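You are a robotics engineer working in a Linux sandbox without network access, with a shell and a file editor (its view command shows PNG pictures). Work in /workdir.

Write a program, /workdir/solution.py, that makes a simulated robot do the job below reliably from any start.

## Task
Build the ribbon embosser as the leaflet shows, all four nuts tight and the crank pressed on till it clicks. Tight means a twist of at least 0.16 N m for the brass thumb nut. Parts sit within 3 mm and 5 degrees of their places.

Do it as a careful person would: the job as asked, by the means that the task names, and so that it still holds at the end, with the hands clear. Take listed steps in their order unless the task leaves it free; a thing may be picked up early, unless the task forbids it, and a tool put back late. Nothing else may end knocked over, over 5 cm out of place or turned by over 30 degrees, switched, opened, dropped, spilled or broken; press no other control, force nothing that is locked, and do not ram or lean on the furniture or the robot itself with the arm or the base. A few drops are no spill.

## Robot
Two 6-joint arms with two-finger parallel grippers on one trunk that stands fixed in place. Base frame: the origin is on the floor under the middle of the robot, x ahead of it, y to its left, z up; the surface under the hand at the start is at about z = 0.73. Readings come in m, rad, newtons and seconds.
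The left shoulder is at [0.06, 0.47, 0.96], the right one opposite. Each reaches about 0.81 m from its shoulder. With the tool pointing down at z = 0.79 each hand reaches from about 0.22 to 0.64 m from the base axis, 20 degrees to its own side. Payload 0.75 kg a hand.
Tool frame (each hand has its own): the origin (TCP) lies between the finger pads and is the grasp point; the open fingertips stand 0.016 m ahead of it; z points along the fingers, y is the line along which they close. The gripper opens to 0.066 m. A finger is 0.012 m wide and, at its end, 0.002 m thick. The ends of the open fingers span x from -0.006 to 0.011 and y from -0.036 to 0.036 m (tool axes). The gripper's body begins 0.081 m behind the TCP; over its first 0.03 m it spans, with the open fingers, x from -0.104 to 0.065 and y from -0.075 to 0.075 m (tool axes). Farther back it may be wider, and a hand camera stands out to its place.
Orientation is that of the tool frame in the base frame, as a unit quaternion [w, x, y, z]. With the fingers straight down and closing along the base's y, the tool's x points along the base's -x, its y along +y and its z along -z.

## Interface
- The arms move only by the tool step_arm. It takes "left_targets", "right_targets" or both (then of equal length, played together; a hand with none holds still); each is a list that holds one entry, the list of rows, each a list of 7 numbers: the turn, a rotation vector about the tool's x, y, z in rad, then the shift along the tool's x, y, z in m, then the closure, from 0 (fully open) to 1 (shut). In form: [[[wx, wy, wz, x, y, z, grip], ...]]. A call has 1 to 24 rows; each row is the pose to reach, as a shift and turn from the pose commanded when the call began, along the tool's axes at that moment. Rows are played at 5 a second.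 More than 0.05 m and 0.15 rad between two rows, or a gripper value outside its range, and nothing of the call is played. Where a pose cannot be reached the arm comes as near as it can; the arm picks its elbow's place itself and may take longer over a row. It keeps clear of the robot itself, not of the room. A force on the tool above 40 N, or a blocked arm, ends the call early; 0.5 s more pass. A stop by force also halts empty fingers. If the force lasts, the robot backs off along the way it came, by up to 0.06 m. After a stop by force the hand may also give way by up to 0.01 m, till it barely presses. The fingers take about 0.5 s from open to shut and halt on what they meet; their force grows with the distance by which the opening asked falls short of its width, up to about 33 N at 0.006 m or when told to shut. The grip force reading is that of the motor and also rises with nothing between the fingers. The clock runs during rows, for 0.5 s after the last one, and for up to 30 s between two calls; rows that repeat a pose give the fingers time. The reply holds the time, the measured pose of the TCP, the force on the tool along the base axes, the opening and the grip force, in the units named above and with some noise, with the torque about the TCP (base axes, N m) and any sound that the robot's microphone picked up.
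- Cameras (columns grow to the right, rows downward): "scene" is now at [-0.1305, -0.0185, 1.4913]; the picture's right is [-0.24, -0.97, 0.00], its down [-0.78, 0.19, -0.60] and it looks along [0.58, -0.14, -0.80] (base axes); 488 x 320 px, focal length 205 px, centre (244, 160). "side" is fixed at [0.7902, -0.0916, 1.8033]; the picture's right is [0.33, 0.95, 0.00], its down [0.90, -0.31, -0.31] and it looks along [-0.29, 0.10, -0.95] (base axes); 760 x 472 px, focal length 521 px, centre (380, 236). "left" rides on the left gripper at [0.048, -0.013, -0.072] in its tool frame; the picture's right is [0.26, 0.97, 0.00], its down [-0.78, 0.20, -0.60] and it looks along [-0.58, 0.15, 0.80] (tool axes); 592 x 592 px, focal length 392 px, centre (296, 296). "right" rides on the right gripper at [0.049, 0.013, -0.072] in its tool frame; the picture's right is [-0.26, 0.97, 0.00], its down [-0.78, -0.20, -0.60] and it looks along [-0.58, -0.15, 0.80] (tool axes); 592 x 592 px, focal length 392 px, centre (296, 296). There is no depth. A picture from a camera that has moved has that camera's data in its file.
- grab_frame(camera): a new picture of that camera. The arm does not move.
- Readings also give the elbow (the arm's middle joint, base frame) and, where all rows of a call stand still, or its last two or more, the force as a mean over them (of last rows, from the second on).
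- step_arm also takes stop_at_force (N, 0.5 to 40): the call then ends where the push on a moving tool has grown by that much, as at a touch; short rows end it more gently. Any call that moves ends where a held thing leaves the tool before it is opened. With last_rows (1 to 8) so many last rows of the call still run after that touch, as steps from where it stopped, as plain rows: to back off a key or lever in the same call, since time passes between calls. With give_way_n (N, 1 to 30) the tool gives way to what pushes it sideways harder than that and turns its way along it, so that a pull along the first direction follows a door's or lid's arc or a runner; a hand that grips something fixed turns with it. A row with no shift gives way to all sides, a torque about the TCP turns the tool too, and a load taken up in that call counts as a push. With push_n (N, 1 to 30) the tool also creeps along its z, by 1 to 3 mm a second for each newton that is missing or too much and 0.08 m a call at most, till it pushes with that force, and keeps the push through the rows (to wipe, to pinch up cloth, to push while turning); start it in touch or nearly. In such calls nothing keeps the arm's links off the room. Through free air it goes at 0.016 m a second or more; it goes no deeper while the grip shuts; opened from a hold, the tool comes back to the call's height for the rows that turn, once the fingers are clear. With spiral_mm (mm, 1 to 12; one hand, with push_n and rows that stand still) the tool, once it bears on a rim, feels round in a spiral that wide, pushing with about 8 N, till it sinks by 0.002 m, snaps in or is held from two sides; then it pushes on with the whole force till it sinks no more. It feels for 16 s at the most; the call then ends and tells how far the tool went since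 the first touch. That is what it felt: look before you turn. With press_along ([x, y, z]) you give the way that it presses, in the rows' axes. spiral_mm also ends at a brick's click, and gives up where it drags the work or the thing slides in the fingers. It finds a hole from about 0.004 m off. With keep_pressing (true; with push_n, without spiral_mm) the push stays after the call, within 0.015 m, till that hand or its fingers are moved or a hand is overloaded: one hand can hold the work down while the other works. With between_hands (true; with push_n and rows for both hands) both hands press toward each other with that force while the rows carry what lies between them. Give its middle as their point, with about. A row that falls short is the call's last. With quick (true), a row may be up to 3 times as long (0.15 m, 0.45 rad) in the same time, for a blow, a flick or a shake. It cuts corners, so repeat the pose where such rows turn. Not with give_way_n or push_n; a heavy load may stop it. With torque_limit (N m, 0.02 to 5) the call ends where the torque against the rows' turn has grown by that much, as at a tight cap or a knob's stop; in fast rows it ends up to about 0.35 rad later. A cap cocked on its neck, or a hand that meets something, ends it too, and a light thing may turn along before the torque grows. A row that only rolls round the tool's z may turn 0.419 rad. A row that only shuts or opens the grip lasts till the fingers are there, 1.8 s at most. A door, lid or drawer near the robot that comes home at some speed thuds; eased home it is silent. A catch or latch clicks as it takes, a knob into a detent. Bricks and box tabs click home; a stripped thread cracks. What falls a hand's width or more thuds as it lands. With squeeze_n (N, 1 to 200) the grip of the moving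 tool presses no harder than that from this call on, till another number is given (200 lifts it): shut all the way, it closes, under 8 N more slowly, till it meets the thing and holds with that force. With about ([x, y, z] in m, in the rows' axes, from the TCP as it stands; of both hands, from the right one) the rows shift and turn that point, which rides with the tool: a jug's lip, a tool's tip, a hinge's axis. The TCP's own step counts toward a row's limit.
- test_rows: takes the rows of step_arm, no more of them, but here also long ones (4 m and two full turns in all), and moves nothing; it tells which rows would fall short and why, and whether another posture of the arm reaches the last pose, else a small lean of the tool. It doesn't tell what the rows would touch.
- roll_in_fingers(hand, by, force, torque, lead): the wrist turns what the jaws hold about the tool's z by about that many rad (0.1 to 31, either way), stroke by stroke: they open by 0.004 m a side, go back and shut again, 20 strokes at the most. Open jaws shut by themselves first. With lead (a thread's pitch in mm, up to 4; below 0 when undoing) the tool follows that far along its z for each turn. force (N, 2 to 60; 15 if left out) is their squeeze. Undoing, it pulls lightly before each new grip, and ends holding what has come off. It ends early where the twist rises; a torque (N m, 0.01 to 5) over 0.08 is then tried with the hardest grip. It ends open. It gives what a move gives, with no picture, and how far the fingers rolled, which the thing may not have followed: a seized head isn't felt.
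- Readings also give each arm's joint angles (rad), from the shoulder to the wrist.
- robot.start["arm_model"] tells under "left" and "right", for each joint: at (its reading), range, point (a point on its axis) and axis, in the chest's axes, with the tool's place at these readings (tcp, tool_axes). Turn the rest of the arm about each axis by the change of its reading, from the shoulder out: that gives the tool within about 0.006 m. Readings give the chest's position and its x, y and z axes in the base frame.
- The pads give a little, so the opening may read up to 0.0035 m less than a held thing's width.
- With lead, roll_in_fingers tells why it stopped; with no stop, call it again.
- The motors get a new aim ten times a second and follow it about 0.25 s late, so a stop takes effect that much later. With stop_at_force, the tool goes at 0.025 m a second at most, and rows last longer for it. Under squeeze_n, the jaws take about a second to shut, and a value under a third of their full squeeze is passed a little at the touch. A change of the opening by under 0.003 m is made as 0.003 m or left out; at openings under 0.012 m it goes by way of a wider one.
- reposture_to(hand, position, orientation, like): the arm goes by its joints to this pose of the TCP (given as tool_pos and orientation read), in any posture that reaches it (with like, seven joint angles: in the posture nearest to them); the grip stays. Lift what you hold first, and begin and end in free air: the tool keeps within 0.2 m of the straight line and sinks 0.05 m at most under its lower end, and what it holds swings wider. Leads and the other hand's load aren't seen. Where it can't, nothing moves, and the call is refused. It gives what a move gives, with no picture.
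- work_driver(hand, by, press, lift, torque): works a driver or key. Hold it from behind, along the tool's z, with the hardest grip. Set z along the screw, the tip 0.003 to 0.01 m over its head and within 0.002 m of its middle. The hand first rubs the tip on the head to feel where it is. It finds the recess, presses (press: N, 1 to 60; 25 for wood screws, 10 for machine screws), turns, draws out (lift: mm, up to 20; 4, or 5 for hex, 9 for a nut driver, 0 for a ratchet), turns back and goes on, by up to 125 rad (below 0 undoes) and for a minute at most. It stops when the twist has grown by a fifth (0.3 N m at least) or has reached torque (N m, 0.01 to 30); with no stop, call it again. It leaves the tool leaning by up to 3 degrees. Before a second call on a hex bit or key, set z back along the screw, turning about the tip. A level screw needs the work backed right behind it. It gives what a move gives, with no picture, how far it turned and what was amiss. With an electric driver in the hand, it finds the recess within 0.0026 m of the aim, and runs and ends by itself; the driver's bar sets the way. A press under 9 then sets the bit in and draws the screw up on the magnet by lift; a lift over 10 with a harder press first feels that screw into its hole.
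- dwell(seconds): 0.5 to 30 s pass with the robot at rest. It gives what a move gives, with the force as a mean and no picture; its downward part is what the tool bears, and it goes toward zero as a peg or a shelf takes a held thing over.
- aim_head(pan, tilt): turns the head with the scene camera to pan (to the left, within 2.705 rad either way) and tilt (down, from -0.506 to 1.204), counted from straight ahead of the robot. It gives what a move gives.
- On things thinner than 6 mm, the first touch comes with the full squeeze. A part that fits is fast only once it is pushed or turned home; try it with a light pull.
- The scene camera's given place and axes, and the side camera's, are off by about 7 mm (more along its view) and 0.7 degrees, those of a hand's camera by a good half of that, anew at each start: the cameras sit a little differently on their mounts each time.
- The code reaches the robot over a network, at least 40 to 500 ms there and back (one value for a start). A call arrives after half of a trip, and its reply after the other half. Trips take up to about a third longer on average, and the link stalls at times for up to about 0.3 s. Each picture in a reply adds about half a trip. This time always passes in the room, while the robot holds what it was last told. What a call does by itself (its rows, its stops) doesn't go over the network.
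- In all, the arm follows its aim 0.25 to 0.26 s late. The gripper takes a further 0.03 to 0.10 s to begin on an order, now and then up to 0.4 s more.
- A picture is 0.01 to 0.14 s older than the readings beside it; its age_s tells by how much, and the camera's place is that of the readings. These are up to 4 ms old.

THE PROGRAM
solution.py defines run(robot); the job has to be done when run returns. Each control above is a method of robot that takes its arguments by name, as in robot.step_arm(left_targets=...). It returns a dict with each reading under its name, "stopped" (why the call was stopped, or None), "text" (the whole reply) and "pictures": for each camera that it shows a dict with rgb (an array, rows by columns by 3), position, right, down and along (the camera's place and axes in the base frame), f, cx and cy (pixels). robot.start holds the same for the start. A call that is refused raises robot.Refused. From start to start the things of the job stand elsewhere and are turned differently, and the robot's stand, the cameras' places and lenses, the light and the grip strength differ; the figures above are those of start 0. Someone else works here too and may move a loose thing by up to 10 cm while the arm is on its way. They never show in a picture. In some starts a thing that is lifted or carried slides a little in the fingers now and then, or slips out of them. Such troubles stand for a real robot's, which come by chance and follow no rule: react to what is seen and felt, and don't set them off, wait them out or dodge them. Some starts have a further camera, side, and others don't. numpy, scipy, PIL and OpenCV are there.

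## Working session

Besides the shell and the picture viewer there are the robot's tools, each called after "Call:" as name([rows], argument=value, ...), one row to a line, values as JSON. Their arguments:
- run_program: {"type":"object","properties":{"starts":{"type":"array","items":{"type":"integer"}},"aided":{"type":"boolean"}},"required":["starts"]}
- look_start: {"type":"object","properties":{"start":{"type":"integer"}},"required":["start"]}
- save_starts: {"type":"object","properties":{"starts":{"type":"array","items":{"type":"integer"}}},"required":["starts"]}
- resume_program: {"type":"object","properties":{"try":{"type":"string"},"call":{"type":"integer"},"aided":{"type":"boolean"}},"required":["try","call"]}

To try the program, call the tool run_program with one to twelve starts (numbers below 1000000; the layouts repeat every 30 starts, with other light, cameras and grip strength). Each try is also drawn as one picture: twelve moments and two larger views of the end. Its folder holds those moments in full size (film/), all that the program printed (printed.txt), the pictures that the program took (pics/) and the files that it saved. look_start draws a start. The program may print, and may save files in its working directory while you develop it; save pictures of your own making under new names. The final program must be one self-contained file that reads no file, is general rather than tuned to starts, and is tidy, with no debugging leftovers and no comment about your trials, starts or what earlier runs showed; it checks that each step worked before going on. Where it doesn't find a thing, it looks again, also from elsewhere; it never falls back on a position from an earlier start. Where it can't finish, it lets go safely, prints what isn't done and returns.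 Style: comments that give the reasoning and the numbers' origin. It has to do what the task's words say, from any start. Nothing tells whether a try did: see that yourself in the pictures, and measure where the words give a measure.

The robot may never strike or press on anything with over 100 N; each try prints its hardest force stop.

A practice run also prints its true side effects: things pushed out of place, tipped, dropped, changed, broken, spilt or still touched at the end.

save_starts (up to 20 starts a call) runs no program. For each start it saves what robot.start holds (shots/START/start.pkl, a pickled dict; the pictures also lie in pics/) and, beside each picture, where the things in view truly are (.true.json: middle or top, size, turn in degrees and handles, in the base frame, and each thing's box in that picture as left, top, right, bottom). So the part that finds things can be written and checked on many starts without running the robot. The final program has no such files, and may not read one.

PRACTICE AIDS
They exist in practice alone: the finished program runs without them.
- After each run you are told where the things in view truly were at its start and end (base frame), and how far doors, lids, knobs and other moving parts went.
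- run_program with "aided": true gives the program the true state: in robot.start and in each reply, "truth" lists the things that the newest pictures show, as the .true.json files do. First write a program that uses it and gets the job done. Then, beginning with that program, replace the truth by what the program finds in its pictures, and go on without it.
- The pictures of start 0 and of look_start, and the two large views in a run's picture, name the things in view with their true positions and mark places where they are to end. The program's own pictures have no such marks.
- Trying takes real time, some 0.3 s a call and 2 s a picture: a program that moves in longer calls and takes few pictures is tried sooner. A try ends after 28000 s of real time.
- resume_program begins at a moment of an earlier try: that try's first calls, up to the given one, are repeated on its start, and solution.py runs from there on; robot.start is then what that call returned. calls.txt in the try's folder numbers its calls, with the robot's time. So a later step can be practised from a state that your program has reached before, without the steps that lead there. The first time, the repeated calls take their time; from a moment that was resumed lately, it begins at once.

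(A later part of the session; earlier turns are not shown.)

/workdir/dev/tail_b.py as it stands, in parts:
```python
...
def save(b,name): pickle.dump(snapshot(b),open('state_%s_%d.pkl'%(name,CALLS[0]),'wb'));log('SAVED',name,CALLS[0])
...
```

Call:
run_program(starts=[504,505,506,507,508,509,510,511,525,533])

```text
start 504: the program ran to its end; ended at 2085 s after 1036 calls; force stops 0; side effects: none; picture: runs/054_start504/film.png
truly, at the start (base frame, m): white lower bearing middle [0.294, 0.126, 0.746], turned -74.0 degrees; black middle bearing middle [0.361, -0.049, 0.756], turned 104.0 degrees; blue upper bearing middle [0.346, 0.025, 0.752], turned -138.0 degrees; red buffer spring middle [0.407, 0.151, 0.749], turned 23.0 degrees; bridge bar middle [0.312, -0.095, 0.744], turned -90.0 degrees; feed table middle [0.547, -0.205, 0.764], turned -90.0 degrees; white lower bearing middle [0.395, 0.269, 0.746], turned -162.0 degrees; black middle bearing middle [0.367, 0.19, 0.756], turned -18.0 degrees; blue upper bearing middle [0.303, 0.17, 0.752], turned -4.0 degrees; red buffer spring middle [0.274, -0.263, 0.749], turned -119.0 degrees; bridge bar middle [0.403, -0.184, 0.744], turned 157.0 degrees; feed table middle [0.591, -0.332, 0.764], turned -122.0 degrees; black plain roller middle [0.451, 0.162, 0.756], turned 0.0 degrees; brass pattern roller middle [0.536, 0.151, 0.756], turned 0.0 degrees; brass thumb nut middle [0.273, -0.189, 0.745], turned -67.0 degrees; brass thumb nut middle [0.361, -0.357, 0.745], turned 115.0 degrees
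truly, at the end (base frame, m): white lower bearing middle [0.457, 0.012, 0.772], turned 90.0 degrees; black middle bearing middle [0.457, -0.113, 0.796], turned -90.0 degrees; blue upper bearing middle [0.457, 0.012, 0.826], turned -90.0 degrees; red buffer spring middle [0.457, 0.012, 0.837], turned -176.0 degrees; bridge bar middle [0.458, -0.113, 0.853], turned -90.0 degrees; feed table middle [0.412, -0.051, 0.776], turned -90.0 degrees; black middle bearing middle [0.457, 0.012, 0.796], turned 90.0 degrees; blue upper bearing middle [0.457, -0.113, 0.826], turned -91.0 degrees; red buffer spring middle [0.457, -0.114, 0.837], turned -82.0 degrees; bridge bar middle [0.458, 0.012, 0.853], turned 90.0 degrees; feed table middle [0.504, -0.051, 0.776], turned -90.0 degrees; black plain roller middle [0.458, -0.051, 0.778], turned 0.0 degrees; brass pattern roller middle [0.457, -0.06, 0.812], turned -1.0 degrees; brass thumb nut middle [0.482, -0.113, 0.865], turned 70.0 degrees; brass thumb nut middle [0.434, -0.113, 0.865], turned 103.0 degrees; brass thumb nut middle [0.433, 0.011, 0.865], turned 5.0 degrees
 268 s, left white bearing: done
 346 s, right white bearing: done
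 390 s, black roller: done
 441 s, left black bearing: done
 491 s, right black bearing: done
 550 s, brass roller: done
 583 s, left blue bearing: the left blue bearing sticks on its way in
 652 s, left blue bearing: done
 700 s, right blue bearing: done
 769 s, left spring: done
 821 s, right spring: done
 858 s, left bridge bar: done
 896 s, right bridge bar: done
1154 s, far left nut: done
1386 s, near left nut: done
1631 s, far right nut: done
1886 s, near right nut: done
1953 s, far feed table: done
2000 s, near feed table: done
2076 s, crank: done
The embosser is built.

start 505: the program ran to its end; ended at 3257 s after 1332 calls; force stops 0; side effects: none; picture: runs/054_start505/film.png
truly, at the start (base frame, m): white lower bearing middle [0.353, 0.123, 0.746], turned -61.0 degrees; black middle bearing middle [0.446, 0.038, 0.756], turned -140.0 degrees; blue upper bearing middle [0.345, 0.27, 0.748], turned -102.0 degrees; red buffer spring middle [0.494, -0.284, 0.749], turned 60.0 degrees; bridge bar middle [0.502, 0.164, 0.744], turned 172.0 degrees; feed table middle [0.647, -0.205, 0.764], turned -90.0 degrees; white lower bearing middle [0.407, 0.142, 0.746], turned -116.0 degrees; black middle bearing middle [0.432, 0.203, 0.756], turned 42.0 degrees; blue upper bearing middle [0.362, 0.004, 0.752], turned 3.0 degrees; red buffer spring middle [0.513, -0.161, 0.749], turned -2.0 degrees; bridge bar middle [0.387, -0.11, 0.744], turned 29.0 degrees; feed table middle [0.607, -0.409, 0.755], turned -122.0 degrees; black plain roller middle [0.551, 0.162, 0.756], turned 0.0 degrees; brass pattern roller middle [0.636, 0.151, 0.756], turned 0.0 degrees; brass thumb nut middle [0.469, -0.221, 0.745], turned 136.0 degrees; brass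 thumb nut middle [0.367, -0.182, 0.745], turned 68.0 degrees
truly, at the end (base frame, m): white lower bearing middle [0.558, 0.013, 0.772], turned -89.0 degrees; black middle bearing middle [0.558, -0.112, 0.796], turned 90.0 degrees; blue upper bearing middle [0.558, -0.111, 0.826], turned -90.0 degrees; red buffer spring middle [0.558, 0.013, 0.838], turned -33.0 degrees; bridge bar middle [0.558, 0.012, 0.853], turned -89.0 degrees; feed table middle [0.604, -0.049, 0.776], turned -89.0 degrees; white lower bearing middle [0.558, -0.112, 0.772], turned 90.0 degrees; black middle bearing middle [0.558, 0.013, 0.796], turned 91.0 degrees; blue upper bearing middle [0.558, 0.013, 0.826], turned 91.0 degrees; bridge bar middle [0.558, -0.111, 0.853], turned 91.0 degrees; feed table middle [0.512, -0.05, 0.776], turned 90.0 degrees; black plain roller middle [0.558, -0.05, 0.778], turned 0.0 degrees; brass pattern roller middle [0.558, -0.059, 0.812], turned 180.0 degrees; brass thumb nut middle [0.533, 0.012, 0.865], turned 164.0 degrees; brass thumb nut middle [0.583, -0.111, 0.865], turned 143.0 degrees; brass thumb nut middle [0.581, 0.013, 0.865], turned -94.0 degrees
 424 s, left white bearing: done
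 537 s, right white bearing: done
 634 s, black roller: done
 649 s, left black bearing: the black middle bearing is no longer where it was
 754 s, left black bearing: done
 853 s, right black bearing: done
 966 s, brass roller: done
1023 s, left blue bearing: done
1117 s, right blue bearing: done
1136 s, left spring: the red spring sits too far askew in the fingers
1323 s, left spring: done
1410 s, right spring: done
1488 s, left bridge bar: done
1536 s, right bridge bar: done
1973 s, far left nut: done
2308 s, near left nut: done
2598 s, far right nut: done
2891 s, near right nut: done
2988 s, far feed table: done
3136 s, near feed table: done
3247 s, crank: done
The embosser is built.

start 506: the program ran to its end; ended at 3422 s after 1407 calls; force stops 3, the hardest at 43 N; side effects: none; picture: runs/054_start506/film.png
truly, at the start (base frame, m): white lower bearing middle [0.314, 0.24, 0.746], turned -91.0 degrees; black middle bearing middle [0.291, 0.339, 0.751], turned -173.0 degrees; blue upper bearing middle [0.344, -0.007, 0.752], turned -172.0 degrees; red buffer spring middle [0.268, 0.231, 0.749], turned 127.0 degrees; bridge bar middle [0.477, -0.329, 0.742], turned 118.0 degrees; feed table middle [0.542, -0.209, 0.764], turned -4.0 degrees; white lower bearing middle [0.359, 0.303, 0.746], turned 95.0 degrees; black middle bearing middle [0.317, -0.063, 0.756], turned 4.0 degrees; blue upper bearing middle [0.365, -0.167, 0.752], turned 129.0 degrees; red buffer spring middle [0.363, 0.152, 0.749], turned 148.0 degrees; bridge bar middle [0.391, -0.311, 0.744], turned 24.0 degrees; feed table middle [0.627, -0.307, 0.764], turned -62.0 degrees; black plain roller middle [0.451, 0.212, 0.756], turned 0.0 degrees; brass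 pattern roller middle [0.536, 0.201, 0.756], turned 0.0 degrees; brass thumb nut middle [0.304, -0.2, 0.745], turned 108.0 degrees; brass thumb nut middle [0.475, -0.135, 0.745], turned 128.0 degrees
truly, at the end (base frame, m): white lower bearing middle [0.458, -0.063, 0.772], turned 91.0 degrees; black middle bearing middle [0.457, -0.063, 0.796], turned -90.0 degrees; blue upper bearing middle [0.457, 0.062, 0.826], turned -89.0 degrees; red buffer spring middle [0.457, -0.062, 0.838], turned -111.0 degrees; bridge bar middle [0.459, -0.061, 0.853], turned -89.0 degrees; feed table middle [0.503, 0.0, 0.776], turned 91.0 degrees; white lower bearing middle [0.457, 0.061, 0.772], turned -90.0 degrees; black middle bearing middle [0.456, 0.062, 0.796], turned 91.0 degrees; blue upper bearing middle [0.457, -0.062, 0.826], turned 90.0 degrees; red buffer spring middle [0.456, 0.063, 0.837], turned -26.0 degrees; bridge bar middle [0.457, 0.061, 0.853], turned 90.0 degrees; feed table middle [0.411, -0.001, 0.776], turned 93.0 degrees; black plain roller middle [0.457, -0.001, 0.778], turned 1.0 degrees; brass pattern roller middle [0.457, -0.01, 0.812], turned 0.0 degrees; brass thumb nut middle [0.482, -0.062, 0.865], turned -92.0 degrees; brass thumb nut middle [0.434, -0.063, 0.865], turned 88.0 degrees
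 280 s, left white bearing: the left arm: stopped in row 11 (left hand): the force on the tool passed its limit at 40 N (the readings are from after the stop); the commanded pose is now the measured one
 400 s, left white bearing: the left white bearing sticks on its way in
 578 s, left white bearing: the left arm: stopped in row 10 (left hand): the force on the tool passed its limit at 43 N (the readings are from after the stop); the commanded pose is now the measured one
 703 s, left white bearing: done
 753 s, right white bearing: the left arm: stopped in row 14 (left hand): the force on the tool passed its limit at 40 N (the readings are from after the stop); the commanded pose is now the measured one
 884 s, right white bearing: done
 938 s, black roller: done
 989 s, left black bearing: done
 999 s, right black bearing: the black middle bearing is no longer where it was
1124 s, right black bearing: done
1196 s, brass roller: done
1249 s, left blue bearing: done
1297 s, right blue bearing: done
1366 s, left spring: done
1459 s, right spring: done
1491 s, left bridge bar: a straight move would leave the right arm's reach
1597 s, left bridge bar: a straight move would leave the right arm's reach
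1766 s, left bridge bar: done
1847 s, right bridge bar: done
2151 s, far left nut: done
2435 s, near left nut: done
2485 s, far right nut: a straight move would leave the right arm's reach
2516 s, far right nut: a straight move would leave the right arm's reach
2546 s, far right nut: a straight move would leave the right arm's reach
2577 s, far right nut: a straight move would leave the right arm's reach
2608 s, far right nut: a straight move would leave the right arm's reach
2639 s, far right nut: a straight move would leave the right arm's reach
2670 s, far right nut: a straight move would leave the right arm's reach
2916 s, far right nut: done
3194 s, near right nut: done
3250 s, far feed table: done
3321 s, near feed table: done
3411 s, crank: done
The embosser is built.

start 507: the program ran to its end; ended at 2524 s after 1125 calls; force stops 0; side effects: none; picture: runs/054_start507/film.png
truly, at the start (base frame, m): white lower bearing middle [0.578, 0.168, 0.746], turned 66.0 degrees; black middle bearing middle [0.35, 0.087, 0.756], turned 110.0 degrees; blue upper bearing middle [0.44, -0.319, 0.752], turned -73.0 degrees; red buffer spring middle [0.504, 0.055, 0.749], turned 40.0 degrees; bridge bar middle [0.461, -0.071, 0.744], turned 4.0 degrees; feed table middle [0.672, -0.529, 0.748], turned -178.0 degrees; white lower bearing middle [0.497, 0.143, 0.746], turned -122.0 degrees; black middle bearing middle [0.389, -0.127, 0.756], turned 103.0 degrees; blue upper bearing middle [0.442, 0.122, 0.752], turned -139.0 degrees; red buffer spring middle [0.493, -0.439, 0.749], turned 8.0 degrees; bridge bar middle [0.383, -0.024, 0.744], turned -45.0 degrees; feed table middle [0.657, -0.383, 0.764], turned 7.0 degrees; black plain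 roller middle [0.551, 0.062, 0.756], turned 0.0 degrees; brass pattern roller middle [0.636, 0.051, 0.756], turned 0.0 degrees; brass thumb nut middle [0.353, -0.273, 0.745], turned -176.0 degrees; brass thumb nut middle [0.352, -0.378, 0.745], turned 169.0 degrees
truly, at the end (base frame, m): white lower bearing middle [0.558, -0.211, 0.772], turned 90.0 degrees; black middle bearing middle [0.558, -0.211, 0.796], turned 90.0 degrees; blue upper bearing middle [0.558, -0.087, 0.826], turned 90.0 degrees; red buffer spring middle [0.558, -0.212, 0.837], turned -4.0 degrees; bridge bar middle [0.559, -0.211, 0.853], turned 90.0 degrees; feed table middle [0.512, -0.15, 0.776], turned -90.0 degrees; white lower bearing middle [0.558, -0.087, 0.772], turned -90.0 degrees; black middle bearing middle [0.558, -0.087, 0.796], turned 90.0 degrees; blue upper bearing middle [0.558, -0.211, 0.826], turned -91.0 degrees; red buffer spring middle [0.558, -0.087, 0.837], turned -98.0 degrees; bridge bar middle [0.558, -0.086, 0.853], turned -90.0 degrees; feed table middle [0.604, -0.149, 0.776], turned 90.0 degrees; black plain roller middle [0.558, -0.148, 0.778], turned 0.0 degrees; brass pattern roller middle [0.558, -0.159, 0.812], turned 179.0 degrees; brass thumb nut middle [0.534, -0.087, 0.865], turned -107.0 degrees; brass thumb nut middle [0.582, -0.211, 0.865], turned -42.0 degrees
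 344 s, left white bearing: done
 430 s, right white bearing: done
 538 s, black roller: done
 588 s, left black bearing: done
 640 s, right black bearing: done
 774 s, brass roller: done
 816 s, left blue bearing: done
 890 s, right blue bearing: the right blue bearing sticks on its way in
 981 s, right blue bearing: done
1091 s, left spring: done
1149 s, right spring: done
1189 s, left bridge bar: done
1224 s, right bridge bar: done
1501 s, far left nut: done
1769 s, near left nut: done
2041 s, far right nut: done
2300 s, near right nut: done
2360 s, far feed table: done
2424 s, near feed table: done
2514 s, crank: done
The embosser is built.

start 508: the program ran to its end; ended at 2979 s after 1244 calls; force stops 0; side effects: none; picture: runs/054_start508/film.png
truly, at the start (base frame, m): white lower bearing middle [0.426, 0.005, 0.746], turned -7.0 degrees; black middle bearing middle [0.451, 0.258, 0.742], turned -82.0 degrees; blue upper bearing middle [0.359, 0.14, 0.752], turned 0.0 degrees; red buffer spring middle [0.565, -0.206, 0.749], turned 165.0 degrees; bridge bar middle [0.359, 0.031, 0.744], turned -2.0 degrees; feed table middle [0.643, -0.292, 0.764], turned -7.0 degrees; white lower bearing middle [0.447, 0.179, 0.746], turned 117.0 degrees; black middle bearing middle [0.498, 0.204, 0.756], turned -145.0 degrees; blue upper bearing middle [0.442, 0.076, 0.752], turned 113.0 degrees; red buffer spring middle [0.409, -0.152, 0.749], turned -9.0 degrees; bridge bar middle [0.375, -0.29, 0.744], turned -127.0 degrees; feed table middle [0.673, -0.477, 0.755], turned 96.0 degrees; black plain roller middle [0.551, 0.112, 0.756], turned 0.0 degrees; brass pattern roller middle [0.636, 0.101, 0.756], turned 0.0 degrees; brass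 thumb nut middle [0.456, -0.046, 0.745], turned 99.0 degrees; brass thumb nut middle [0.445, -0.407, 0.745], turned -5.0 degrees
truly, at the end (base frame, m): white lower bearing middle [0.557, -0.038, 0.772], turned -89.0 degrees; black middle bearing middle [0.557, -0.162, 0.796], turned -90.0 degrees; blue upper bearing middle [0.557, -0.162, 0.826], turned -91.0 degrees; red buffer spring middle [0.557, -0.162, 0.838], turned 69.0 degrees; bridge bar middle [0.556, -0.037, 0.853], turned -91.0 degrees; feed table middle [0.603, -0.1, 0.776], turned 90.0 degrees; white lower bearing middle [0.557, -0.162, 0.772], turned -90.0 degrees; black middle bearing middle [0.557, -0.037, 0.796], turned -90.0 degrees; blue upper bearing middle [0.557, -0.037, 0.826], turned 90.0 degrees; red buffer spring middle [0.557, -0.038, 0.838], turned -109.0 degrees; bridge bar middle [0.557, -0.161, 0.853], turned 90.0 degrees; feed table middle [0.511, -0.1, 0.776], turned -90.0 degrees; black plain roller middle [0.557, -0.099, 0.778], turned 0.0 degrees; brass pattern roller middle [0.557, -0.11, 0.812], turned 179.0 degrees; brass thumb nut middle [0.533, -0.038, 0.865], turned 59.0 degrees; brass thumb nut middle [0.581, -0.038, 0.865], turned 117.0 degrees
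 308 s, left white bearing: done
 425 s, right white bearing: done
 525 s, black roller: done
 635 s, left black bearing: done
 739 s, right black bearing: done
 882 s, brass roller: done
 925 s, left blue bearing: done
 976 s, right blue bearing: done
1055 s, left spring: done
1124 s, right spring: done
1178 s, left bridge bar: done
1225 s, right bridge bar: done
1547 s, far left nut: done
1840 s, near left nut: done
2118 s, far right nut: done
2162 s, near right nut: the thumb nut sits too far askew in the fingers
2574 s, near right nut: done
2693 s, far feed table: done
2865 s, near feed table: done
2969 s, crank: done
The embosser is built.

start 509: the program ran to its end; ended at 2379 s after 1135 calls; force stops 0; side effects: none; picture: runs/054_start509/film.png
truly, at the start (base frame, m): white lower bearing middle [0.31, 0.162, 0.746], turned 35.0 degrees; black middle bearing middle [0.354, -0.194, 0.756], turned -16.0 degrees; blue upper bearing middle [0.302, 0.06, 0.752], turned 147.0 degrees; red buffer spring middle [0.435, 0.168, 0.749], turned -13.0 degrees; bridge bar middle [0.42, -0.381, 0.744], turned 9.0 degrees; feed table middle [0.597, -0.255, 0.764], turned -90.0 degrees; white lower bearing middle [0.342, 0.014, 0.746], turned -1.0 degrees; black middle bearing middle [0.451, 0.1, 0.756], turned -159.0 degrees; blue upper bearing middle [0.303, -0.035, 0.752], turned -114.0 degrees; red buffer spring middle [0.397, -0.261, 0.749], turned 5.0 degrees; bridge bar middle [0.355, -0.104, 0.744], turned -99.0 degrees; feed table middle [0.578, -0.492, 0.755], turned -114.0 degrees; black plain roller middle [0.501, 0.112, 0.756], turned 0.0 degrees; brass pattern roller middle [0.586, 0.101, 0.756], turned 0.0 degrees; brass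 thumb nut middle [0.363, 0.067, 0.745], turned 147.0 degrees; brass thumb nut middle [0.513, -0.244, 0.745], turned 172.0 degrees
truly, at the end (base frame, m): white lower bearing middle [0.508, -0.161, 0.772], turned -90.0 degrees; black middle bearing middle [0.508, -0.036, 0.796], turned 90.0 degrees; blue upper bearing middle [0.508, -0.161, 0.826], turned 89.0 degrees; red buffer spring middle [0.508, -0.162, 0.837], turned 111.0 degrees; bridge bar middle [0.509, -0.036, 0.853], turned -90.0 degrees; feed table middle [0.554, -0.099, 0.776], turned -90.0 degrees; white lower bearing middle [0.508, -0.036, 0.772], turned -90.0 degrees; black middle bearing middle [0.508, -0.161, 0.796], turned 90.0 degrees; blue upper bearing middle [0.508, -0.036, 0.826], turned 90.0 degrees; red buffer spring middle [0.508, -0.037, 0.838], turned -157.0 degrees; bridge bar middle [0.509, -0.16, 0.853], turned -90.0 degrees; feed table middle [0.462, -0.099, 0.776], turned -90.0 degrees; black plain roller middle [0.508, -0.098, 0.778], turned -180.0 degrees; brass pattern roller middle [0.508, -0.109, 0.812], turned 179.0 degrees; brass thumb nut middle [0.532, -0.161, 0.865], turned 162.0 degrees; brass thumb nut middle [0.484, -0.037, 0.865], turned 140.0 degrees
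 243 s, left white bearing: done
 336 s, right white bearing: done
 425 s, black roller: done
 468 s, left black bearing: done
 561 s, right black bearing: done
 660 s, brass roller: done
 699 s, left blue bearing: done
 732 s, right blue bearing: done
 849 s, left spring: done
 946 s, right spring: done
 997 s, left bridge bar: done
1028 s, right bridge bar: done
1291 s, far left nut: done
1546 s, near left nut: done
1827 s, far right nut: done
2157 s, near right nut: done
2204 s, far feed table: done
2269 s, near feed table: done
2369 s, crank: done
The embosser is built.

start 510: the program ran to its end; ended at 2321 s after 1098 calls; force stops 1, the hardest at 40 N; side effects: none; picture: runs/054_start510/film.png
truly, at the start (base frame, m): white lower bearing middle [0.371, 0.243, 0.746], turned -80.0 degrees; black middle bearing middle [0.404, 0.342, 0.742], turned 154.0 degrees; blue upper bearing middle [0.454, 0.139, 0.752], turned -11.0 degrees; red buffer spring middle [0.377, 0.113, 0.749], turned -141.0 degrees; bridge bar middle [0.529, -0.128, 0.744], turned 164.0 degrees; feed table middle [0.607, -0.377, 0.755], turned 92.0 degrees; white lower bearing middle [0.508, 0.213, 0.746], turned -84.0 degrees; black middle bearing middle [0.454, 0.306, 0.756], turned -100.0 degrees; blue upper bearing middle [0.511, 0.336, 0.747], turned -110.0 degrees; red buffer spring middle [0.358, -0.195, 0.749], turned -10.0 degrees; bridge bar middle [0.536, -0.323, 0.744], turned 8.0 degrees; feed table middle [0.677, -0.366, 0.748], turned 159.0 degrees; black plain roller middle [0.551, 0.212, 0.756], turned 0.0 degrees; brass pattern roller middle [0.636, 0.201, 0.756], turned 0.0 degrees; brass thumb nut middle [0.389, 0.008, 0.745], turned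 -83.0 degrees; brass thumb nut middle [0.398, -0.268, 0.745], turned 88.0 degrees
truly, at the end (base frame, m): white lower bearing middle [0.557, -0.062, 0.772], turned 89.0 degrees; black middle bearing middle [0.556, -0.062, 0.796], turned 89.0 degrees; blue upper bearing middle [0.557, 0.063, 0.826], turned 90.0 degrees; red buffer spring middle [0.557, 0.062, 0.838], turned 23.0 degrees; bridge bar middle [0.556, -0.061, 0.853], turned 89.0 degrees; feed table middle [0.603, 0.0, 0.776], turned 89.0 degrees; white lower bearing middle [0.557, 0.062, 0.772], turned -90.0 degrees; black middle bearing middle [0.557, 0.063, 0.796], turned 90.0 degrees; blue upper bearing middle [0.556, -0.062, 0.826], turned 89.0 degrees; red buffer spring middle [0.556, -0.062, 0.838], turned -148.0 degrees; bridge bar middle [0.557, 0.062, 0.853], turned 91.0 degrees; feed table middle [0.511, -0.001, 0.776], turned -91.0 degrees; black plain roller middle [0.557, 0.001, 0.778], turned 0.0 degrees; brass pattern roller middle [0.556, -0.01, 0.812], turned -1.0 degrees; brass thumb nut middle [0.58, 0.062, 0.865], turned -9.0 degrees; brass thumb nut middle [0.581, -0.062, 0.865], turned -24.0 degrees
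 300 s, left white bearing: done
 391 s, right white bearing: done
 436 s, black roller: done
 480 s, left black bearing: done
 564 s, right black bearing: done
 630 s, brass roller: done
 678 s, left blue bearing: done
 749 s, right blue bearing: done
 871 s, left spring: done
 931 s, right spring: done
1009 s, left bridge bar: done
1054 s, right bridge bar: done
1340 s, far left nut: done
1627 s, near left nut: done
1879 s, far right nut: done
2128 s, near right nut: done
2181 s, far feed table: done
2238 s, near feed table: done
2313 s, crank: done
The embosser is built.

start 511: the program ran to its end; ended at 2508 s after 1275 calls; force stops 0; side effects: none; picture: runs/054_start511/film.png
truly, at the start (base frame, m): white lower bearing middle [0.576, 0.233, 0.741], turned 36.0 degrees; black middle bearing middle [0.403, -0.152, 0.756], turned -153.0 degrees; blue upper bearing middle [0.446, -0.093, 0.752], turned 115.0 degrees; red buffer spring middle [0.452, -0.003, 0.749], turned -173.0 degrees; bridge bar middle [0.394, -0.353, 0.744], turned 142.0 degrees; feed table middle [0.652, -0.292, 0.764], turned -178.0 degrees; white lower bearing middle [0.358, 0.003, 0.746], turned 84.0 degrees; black middle bearing middle [0.357, 0.133, 0.756], turned 11.0 degrees; blue upper bearing middle [0.35, 0.064, 0.752], turned 0.0 degrees; red buffer spring middle [0.488, -0.311, 0.749], turned 34.0 degrees; bridge bar middle [0.35, -0.174, 0.744], turned 4.0 degrees; feed table middle [0.65, -0.473, 0.755], turned -155.0 degrees; black plain roller middle [0.551, 0.112, 0.756], turned 0.0 degrees; brass pattern roller middle [0.636, 0.101, 0.756], turned 0.0 degrees; brass thumb nut middle [0.565, -0.404, 0.745], turned -22.0 degrees; brass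 thumb nut middle [0.583, -0.22, 0.745], turned 174.0 degrees
truly, at the end (base frame, m): white lower bearing middle [0.559, -0.162, 0.772], turned -89.0 degrees; black middle bearing middle [0.558, -0.036, 0.796], turned -89.0 degrees; blue upper bearing middle [0.559, -0.161, 0.826], turned 90.0 degrees; red buffer spring middle [0.559, -0.161, 0.838], turned 163.0 degrees; bridge bar middle [0.56, -0.16, 0.853], turned -89.0 degrees; feed table middle [0.604, -0.098, 0.776], turned -89.0 degrees; white lower bearing middle [0.558, -0.037, 0.772], turned 91.0 degrees; black middle bearing middle [0.559, -0.161, 0.796], turned -90.0 degrees; blue upper bearing middle [0.558, -0.036, 0.826], turned -89.0 degrees; red buffer spring middle [0.558, -0.036, 0.838], turned -105.0 degrees; bridge bar middle [0.557, -0.036, 0.853], turned 91.0 degrees; feed table middle [0.512, -0.1, 0.776], turned -89.0 degrees; black plain roller middle [0.559, -0.098, 0.778], turned 0.0 degrees; brass pattern roller middle [0.558, -0.108, 0.812], turned 0.0 degrees; brass thumb nut middle [0.583, -0.161, 0.865], turned -69.0 degrees; brass thumb nut middle [0.582, -0.037, 0.865], turned 153.0 degrees
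 252 s, left white bearing: done
 348 s, right white bearing: done
 456 s, black roller: the black roller isn't seen home
 530 s, black roller: done
 591 s, left black bearing: done
 647 s, right black bearing: done
 786 s, brass roller: done
 854 s, left blue bearing: done
 887 s, right blue bearing: done
 989 s, left spring: done
1059 s, right spring: done
1100 s, left bridge bar: done
1144 s, right bridge bar: done
1447 s, far left nut: done
1748 s, near left nut: done
2056 s, far right nut: done
2314 s, near right nut: done
2366 s, far feed table: done
2419 s, near feed table: done
2498 s, crank: done
The embosser is built.

start 525: the program ran to its end; ended at 2383 s after 1047 calls; force stops 0; side effects: none; picture: runs/054_start525/film.png
truly, at the start (base frame, m): white lower bearing middle [0.433, 0.286, 0.741], turned -62.0 degrees; black middle bearing middle [0.31, 0.189, 0.756], turned 46.0 degrees; blue upper bearing middle [0.394, 0.158, 0.752], turned -85.0 degrees; red buffer spring middle [0.263, -0.113, 0.749], turned 172.0 degrees; bridge bar middle [0.443, -0.198, 0.744], turned -116.0 degrees; feed table middle [0.547, -0.205, 0.764], turned -90.0 degrees; white lower bearing middle [0.248, 0.053, 0.746], turned 96.0 degrees; black middle bearing middle [0.278, 0.262, 0.756], turned -161.0 degrees; blue upper bearing middle [0.348, 0.034, 0.752], turned -19.0 degrees; red buffer spring middle [0.331, -0.108, 0.749], turned -80.0 degrees; bridge bar middle [0.279, 0.128, 0.744], turned 119.0 degrees; feed table middle [0.622, -0.332, 0.764], turned -19.0 degrees; black plain roller middle [0.451, 0.162, 0.756], turned 0.0 degrees; brass pattern roller middle [0.536, 0.151, 0.756], turned 0.0 degrees; brass thumb nut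 middle [0.452, -0.385, 0.736], turned 140.0 degrees; brass thumb nut middle [0.298, -0.189, 0.745], turned -83.0 degrees
truly, at the end (base frame, m): white lower bearing middle [0.457, -0.112, 0.772], turned 89.0 degrees; black middle bearing middle [0.456, -0.112, 0.796], turned 89.0 degrees; blue upper bearing middle [0.457, 0.012, 0.826], turned -90.0 degrees; red buffer spring middle [0.455, -0.112, 0.837], turned 29.0 degrees; bridge bar middle [0.457, -0.111, 0.853], turned 90.0 degrees; feed table middle [0.41, -0.05, 0.776], turned -90.0 degrees; white lower bearing middle [0.457, 0.012, 0.772], turned -90.0 degrees; black middle bearing middle [0.457, 0.012, 0.796], turned 90.0 degrees; blue upper bearing middle [0.456, -0.112, 0.826], turned -91.0 degrees; red buffer spring middle [0.457, 0.013, 0.837], turned 21.0 degrees; bridge bar middle [0.456, 0.011, 0.853], turned -90.0 degrees; feed table middle [0.502, -0.051, 0.776], turned 89.0 degrees; black plain roller middle [0.457, -0.05, 0.778], turned 0.0 degrees; brass pattern roller middle [0.456, -0.06, 0.812], turned -1.0 degrees; brass thumb nut middle [0.432, -0.112, 0.865], turned -34.0 degrees; brass thumb nut middle [0.48, -0.113, 0.865], turned 56.0 degrees
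 295 s, left white bearing: done
 385 s, right white bearing: done
 443 s, black roller: done
 488 s, left black bearing: done
 568 s, right black bearing: done
 640 s, brass roller: done
 684 s, left blue bearing: done
 747 s, right blue bearing: done
 824 s, left spring: done
 892 s, right spring: done
 948 s, left bridge bar: done
1000 s, right bridge bar: done
1280 s, far left nut: done
1540 s, near left nut: done
1794 s, far right nut: done
2084 s, near right nut: done
2145 s, far feed table: done
2212 s, near feed table: done
2373 s, crank: done
The embosser is built.

start 533: the program ran to its end; ended at 2758 s after 1241 calls; force stops 1, the hardest at 40 N; side effects: none; picture: runs/054_start533/film.png
truly, at the start (base frame, m): white lower bearing middle [0.349, 0.318, 0.746], turned -83.0 degrees; black middle bearing middle [0.45, 0.039, 0.756], turned 64.0 degrees; blue upper bearing middle [0.433, -0.074, 0.752], turned -142.0 degrees; red buffer spring middle [0.48, 0.215, 0.749], turned -119.0 degrees; bridge bar middle [0.362, -0.206, 0.744], turned -172.0 degrees; feed table middle [0.647, -0.155, 0.764], turned -90.0 degrees; white lower bearing middle [0.478, 0.325, 0.744], turned 117.0 degrees; black middle bearing middle [0.414, 0.191, 0.756], turned -7.0 degrees; blue upper bearing middle [0.351, 0.212, 0.752], turned -167.0 degrees; red buffer spring middle [0.349, -0.056, 0.749], turned -42.0 degrees; bridge bar middle [0.453, -0.296, 0.744], turned 64.0 degrees; feed table middle [0.724, -0.269, 0.764], turned -177.0 degrees; black plain roller middle [0.551, 0.212, 0.756], turned 0.0 degrees; brass pattern roller middle [0.636, 0.201, 0.756], turned 0.0 degrees; brass thumb nut middle [0.522, -0.145, 0.745],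 turned 81.0 degrees; brass thumb nut middle [0.559, -0.309, 0.745], turned 157.0 degrees
truly, at the end (base frame, m): white lower bearing middle [0.558, 0.063, 0.772], turned -90.0 degrees; black middle bearing middle [0.558, -0.062, 0.796], turned 90.0 degrees; blue upper bearing middle [0.558, -0.062, 0.826], turned -90.0 degrees; red buffer spring middle [0.557, 0.063, 0.838], turned 32.0 degrees; bridge bar middle [0.559, -0.061, 0.853], turned 90.0 degrees; feed table middle [0.604, 0.0, 0.776], turned -92.0 degrees; white lower bearing middle [0.559, -0.062, 0.772], turned -90.0 degrees; black middle bearing middle [0.558, 0.063, 0.796], turned 90.0 degrees; blue upper bearing middle [0.558, 0.063, 0.826], turned 90.0 degrees; red buffer spring middle [0.558, -0.062, 0.837], turned 159.0 degrees; bridge bar middle [0.559, 0.062, 0.853], turned 89.0 degrees; feed table middle [0.512, 0.0, 0.776], turned -90.0 degrees; black plain roller middle [0.558, -0.001, 0.778], turned 0.0 degrees; brass pattern roller middle [0.558, -0.009, 0.812], turned 180.0 degrees; brass thumb nut middle [0.534, -0.062, 0.865], turned 64.0 degrees; brass thumb nut middle [0.582, -0.062, 0.865], turned -111.0 degrees
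 314 s, left white bearing: done
 395 s, right white bearing: the right arm: stopped in row 9 (right hand): the force on the tool passed its limit at 40 N (the readings are from after the stop); the commanded pose is now the measured one
 506 s, right white bearing: done
 553 s, black roller: done
 602 s, left black bearing: done
 690 s, right black bearing: done
 754 s, brass roller: done
 796 s, left blue bearing: done
 841 s, right blue bearing: done
 956 s, left spring: done
1030 s, right spring: done
1126 s, left bridge bar: done
1205 s, right bridge bar: done
1509 s, far left nut: done
1777 s, near left nut: done
2130 s, far right nut: done
2425 s, near right nut: done
2582 s, far feed table: done
2644 s, near feed table: done
2749 s, crank: done
The embosser is built.
```

```bash
cd /workdir; cmp solution.py runs/054_start533/solution.py && echo same; python3 - <<'EOF'
from PIL import Image
import glob
fs=sorted(glob.glob('runs/054_start*/film.png'))
ims=[Image.open(f).convert('RGB') for f in fs]
w,h=ims[0].size;print(w,h,len(ims))
out=Image.new('RGB',(1800,1500))
for k,im in enumerate(ims):
    c=im.crop((0,int(im.height*0.55),im.width,im.height));c.thumbnail((900,300));out.paste(c,((k%2)*900,(k//2)*300))
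out.save('/tmp/ends.png')
EOF
```

```text
same
1280 1000 10
```

View /tmp/ends.png

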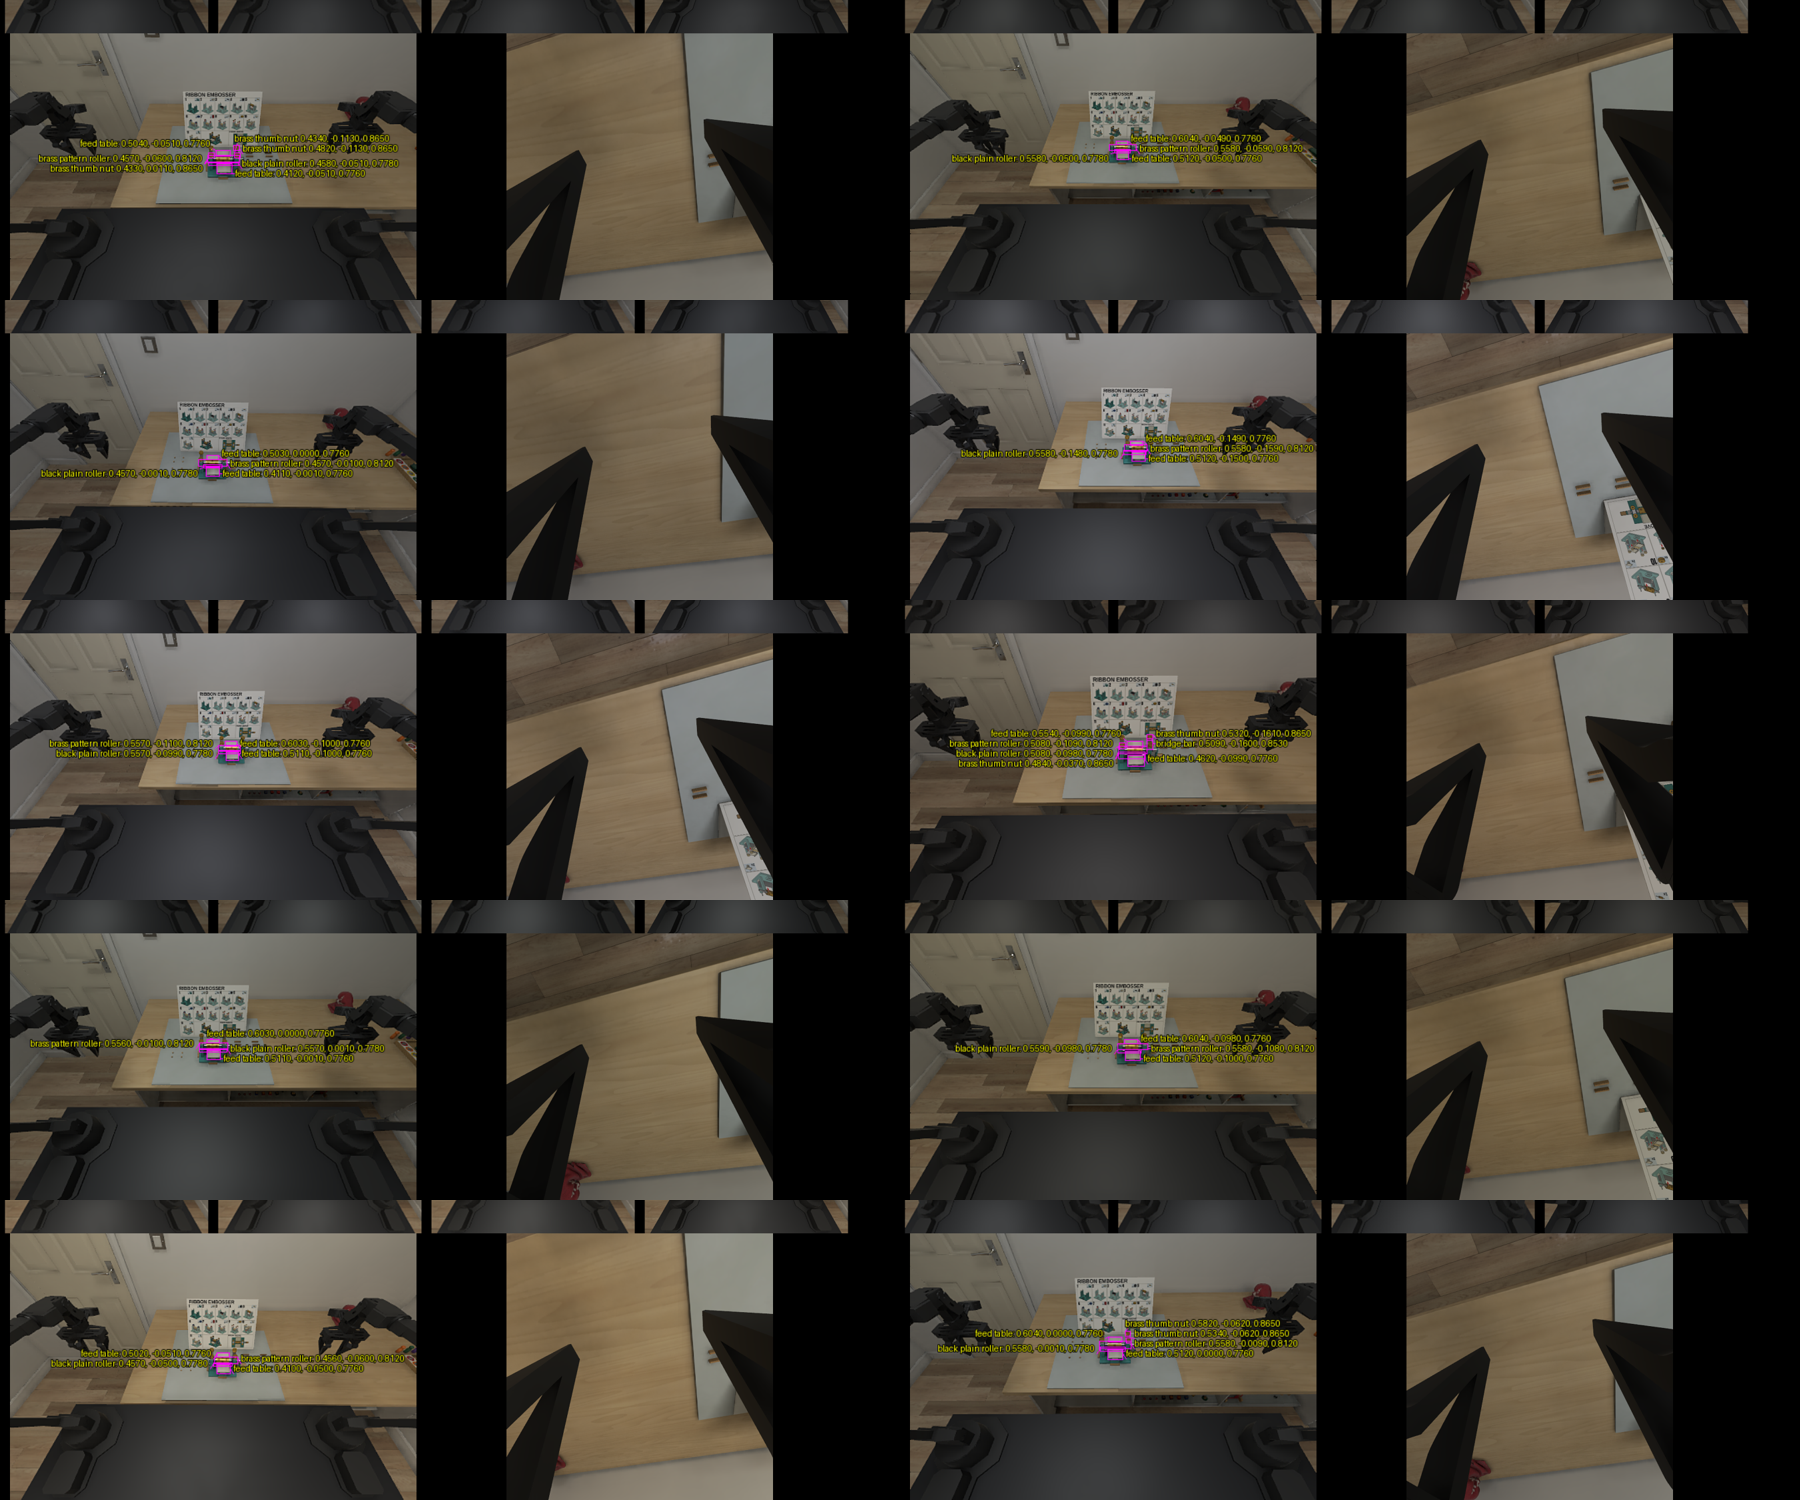

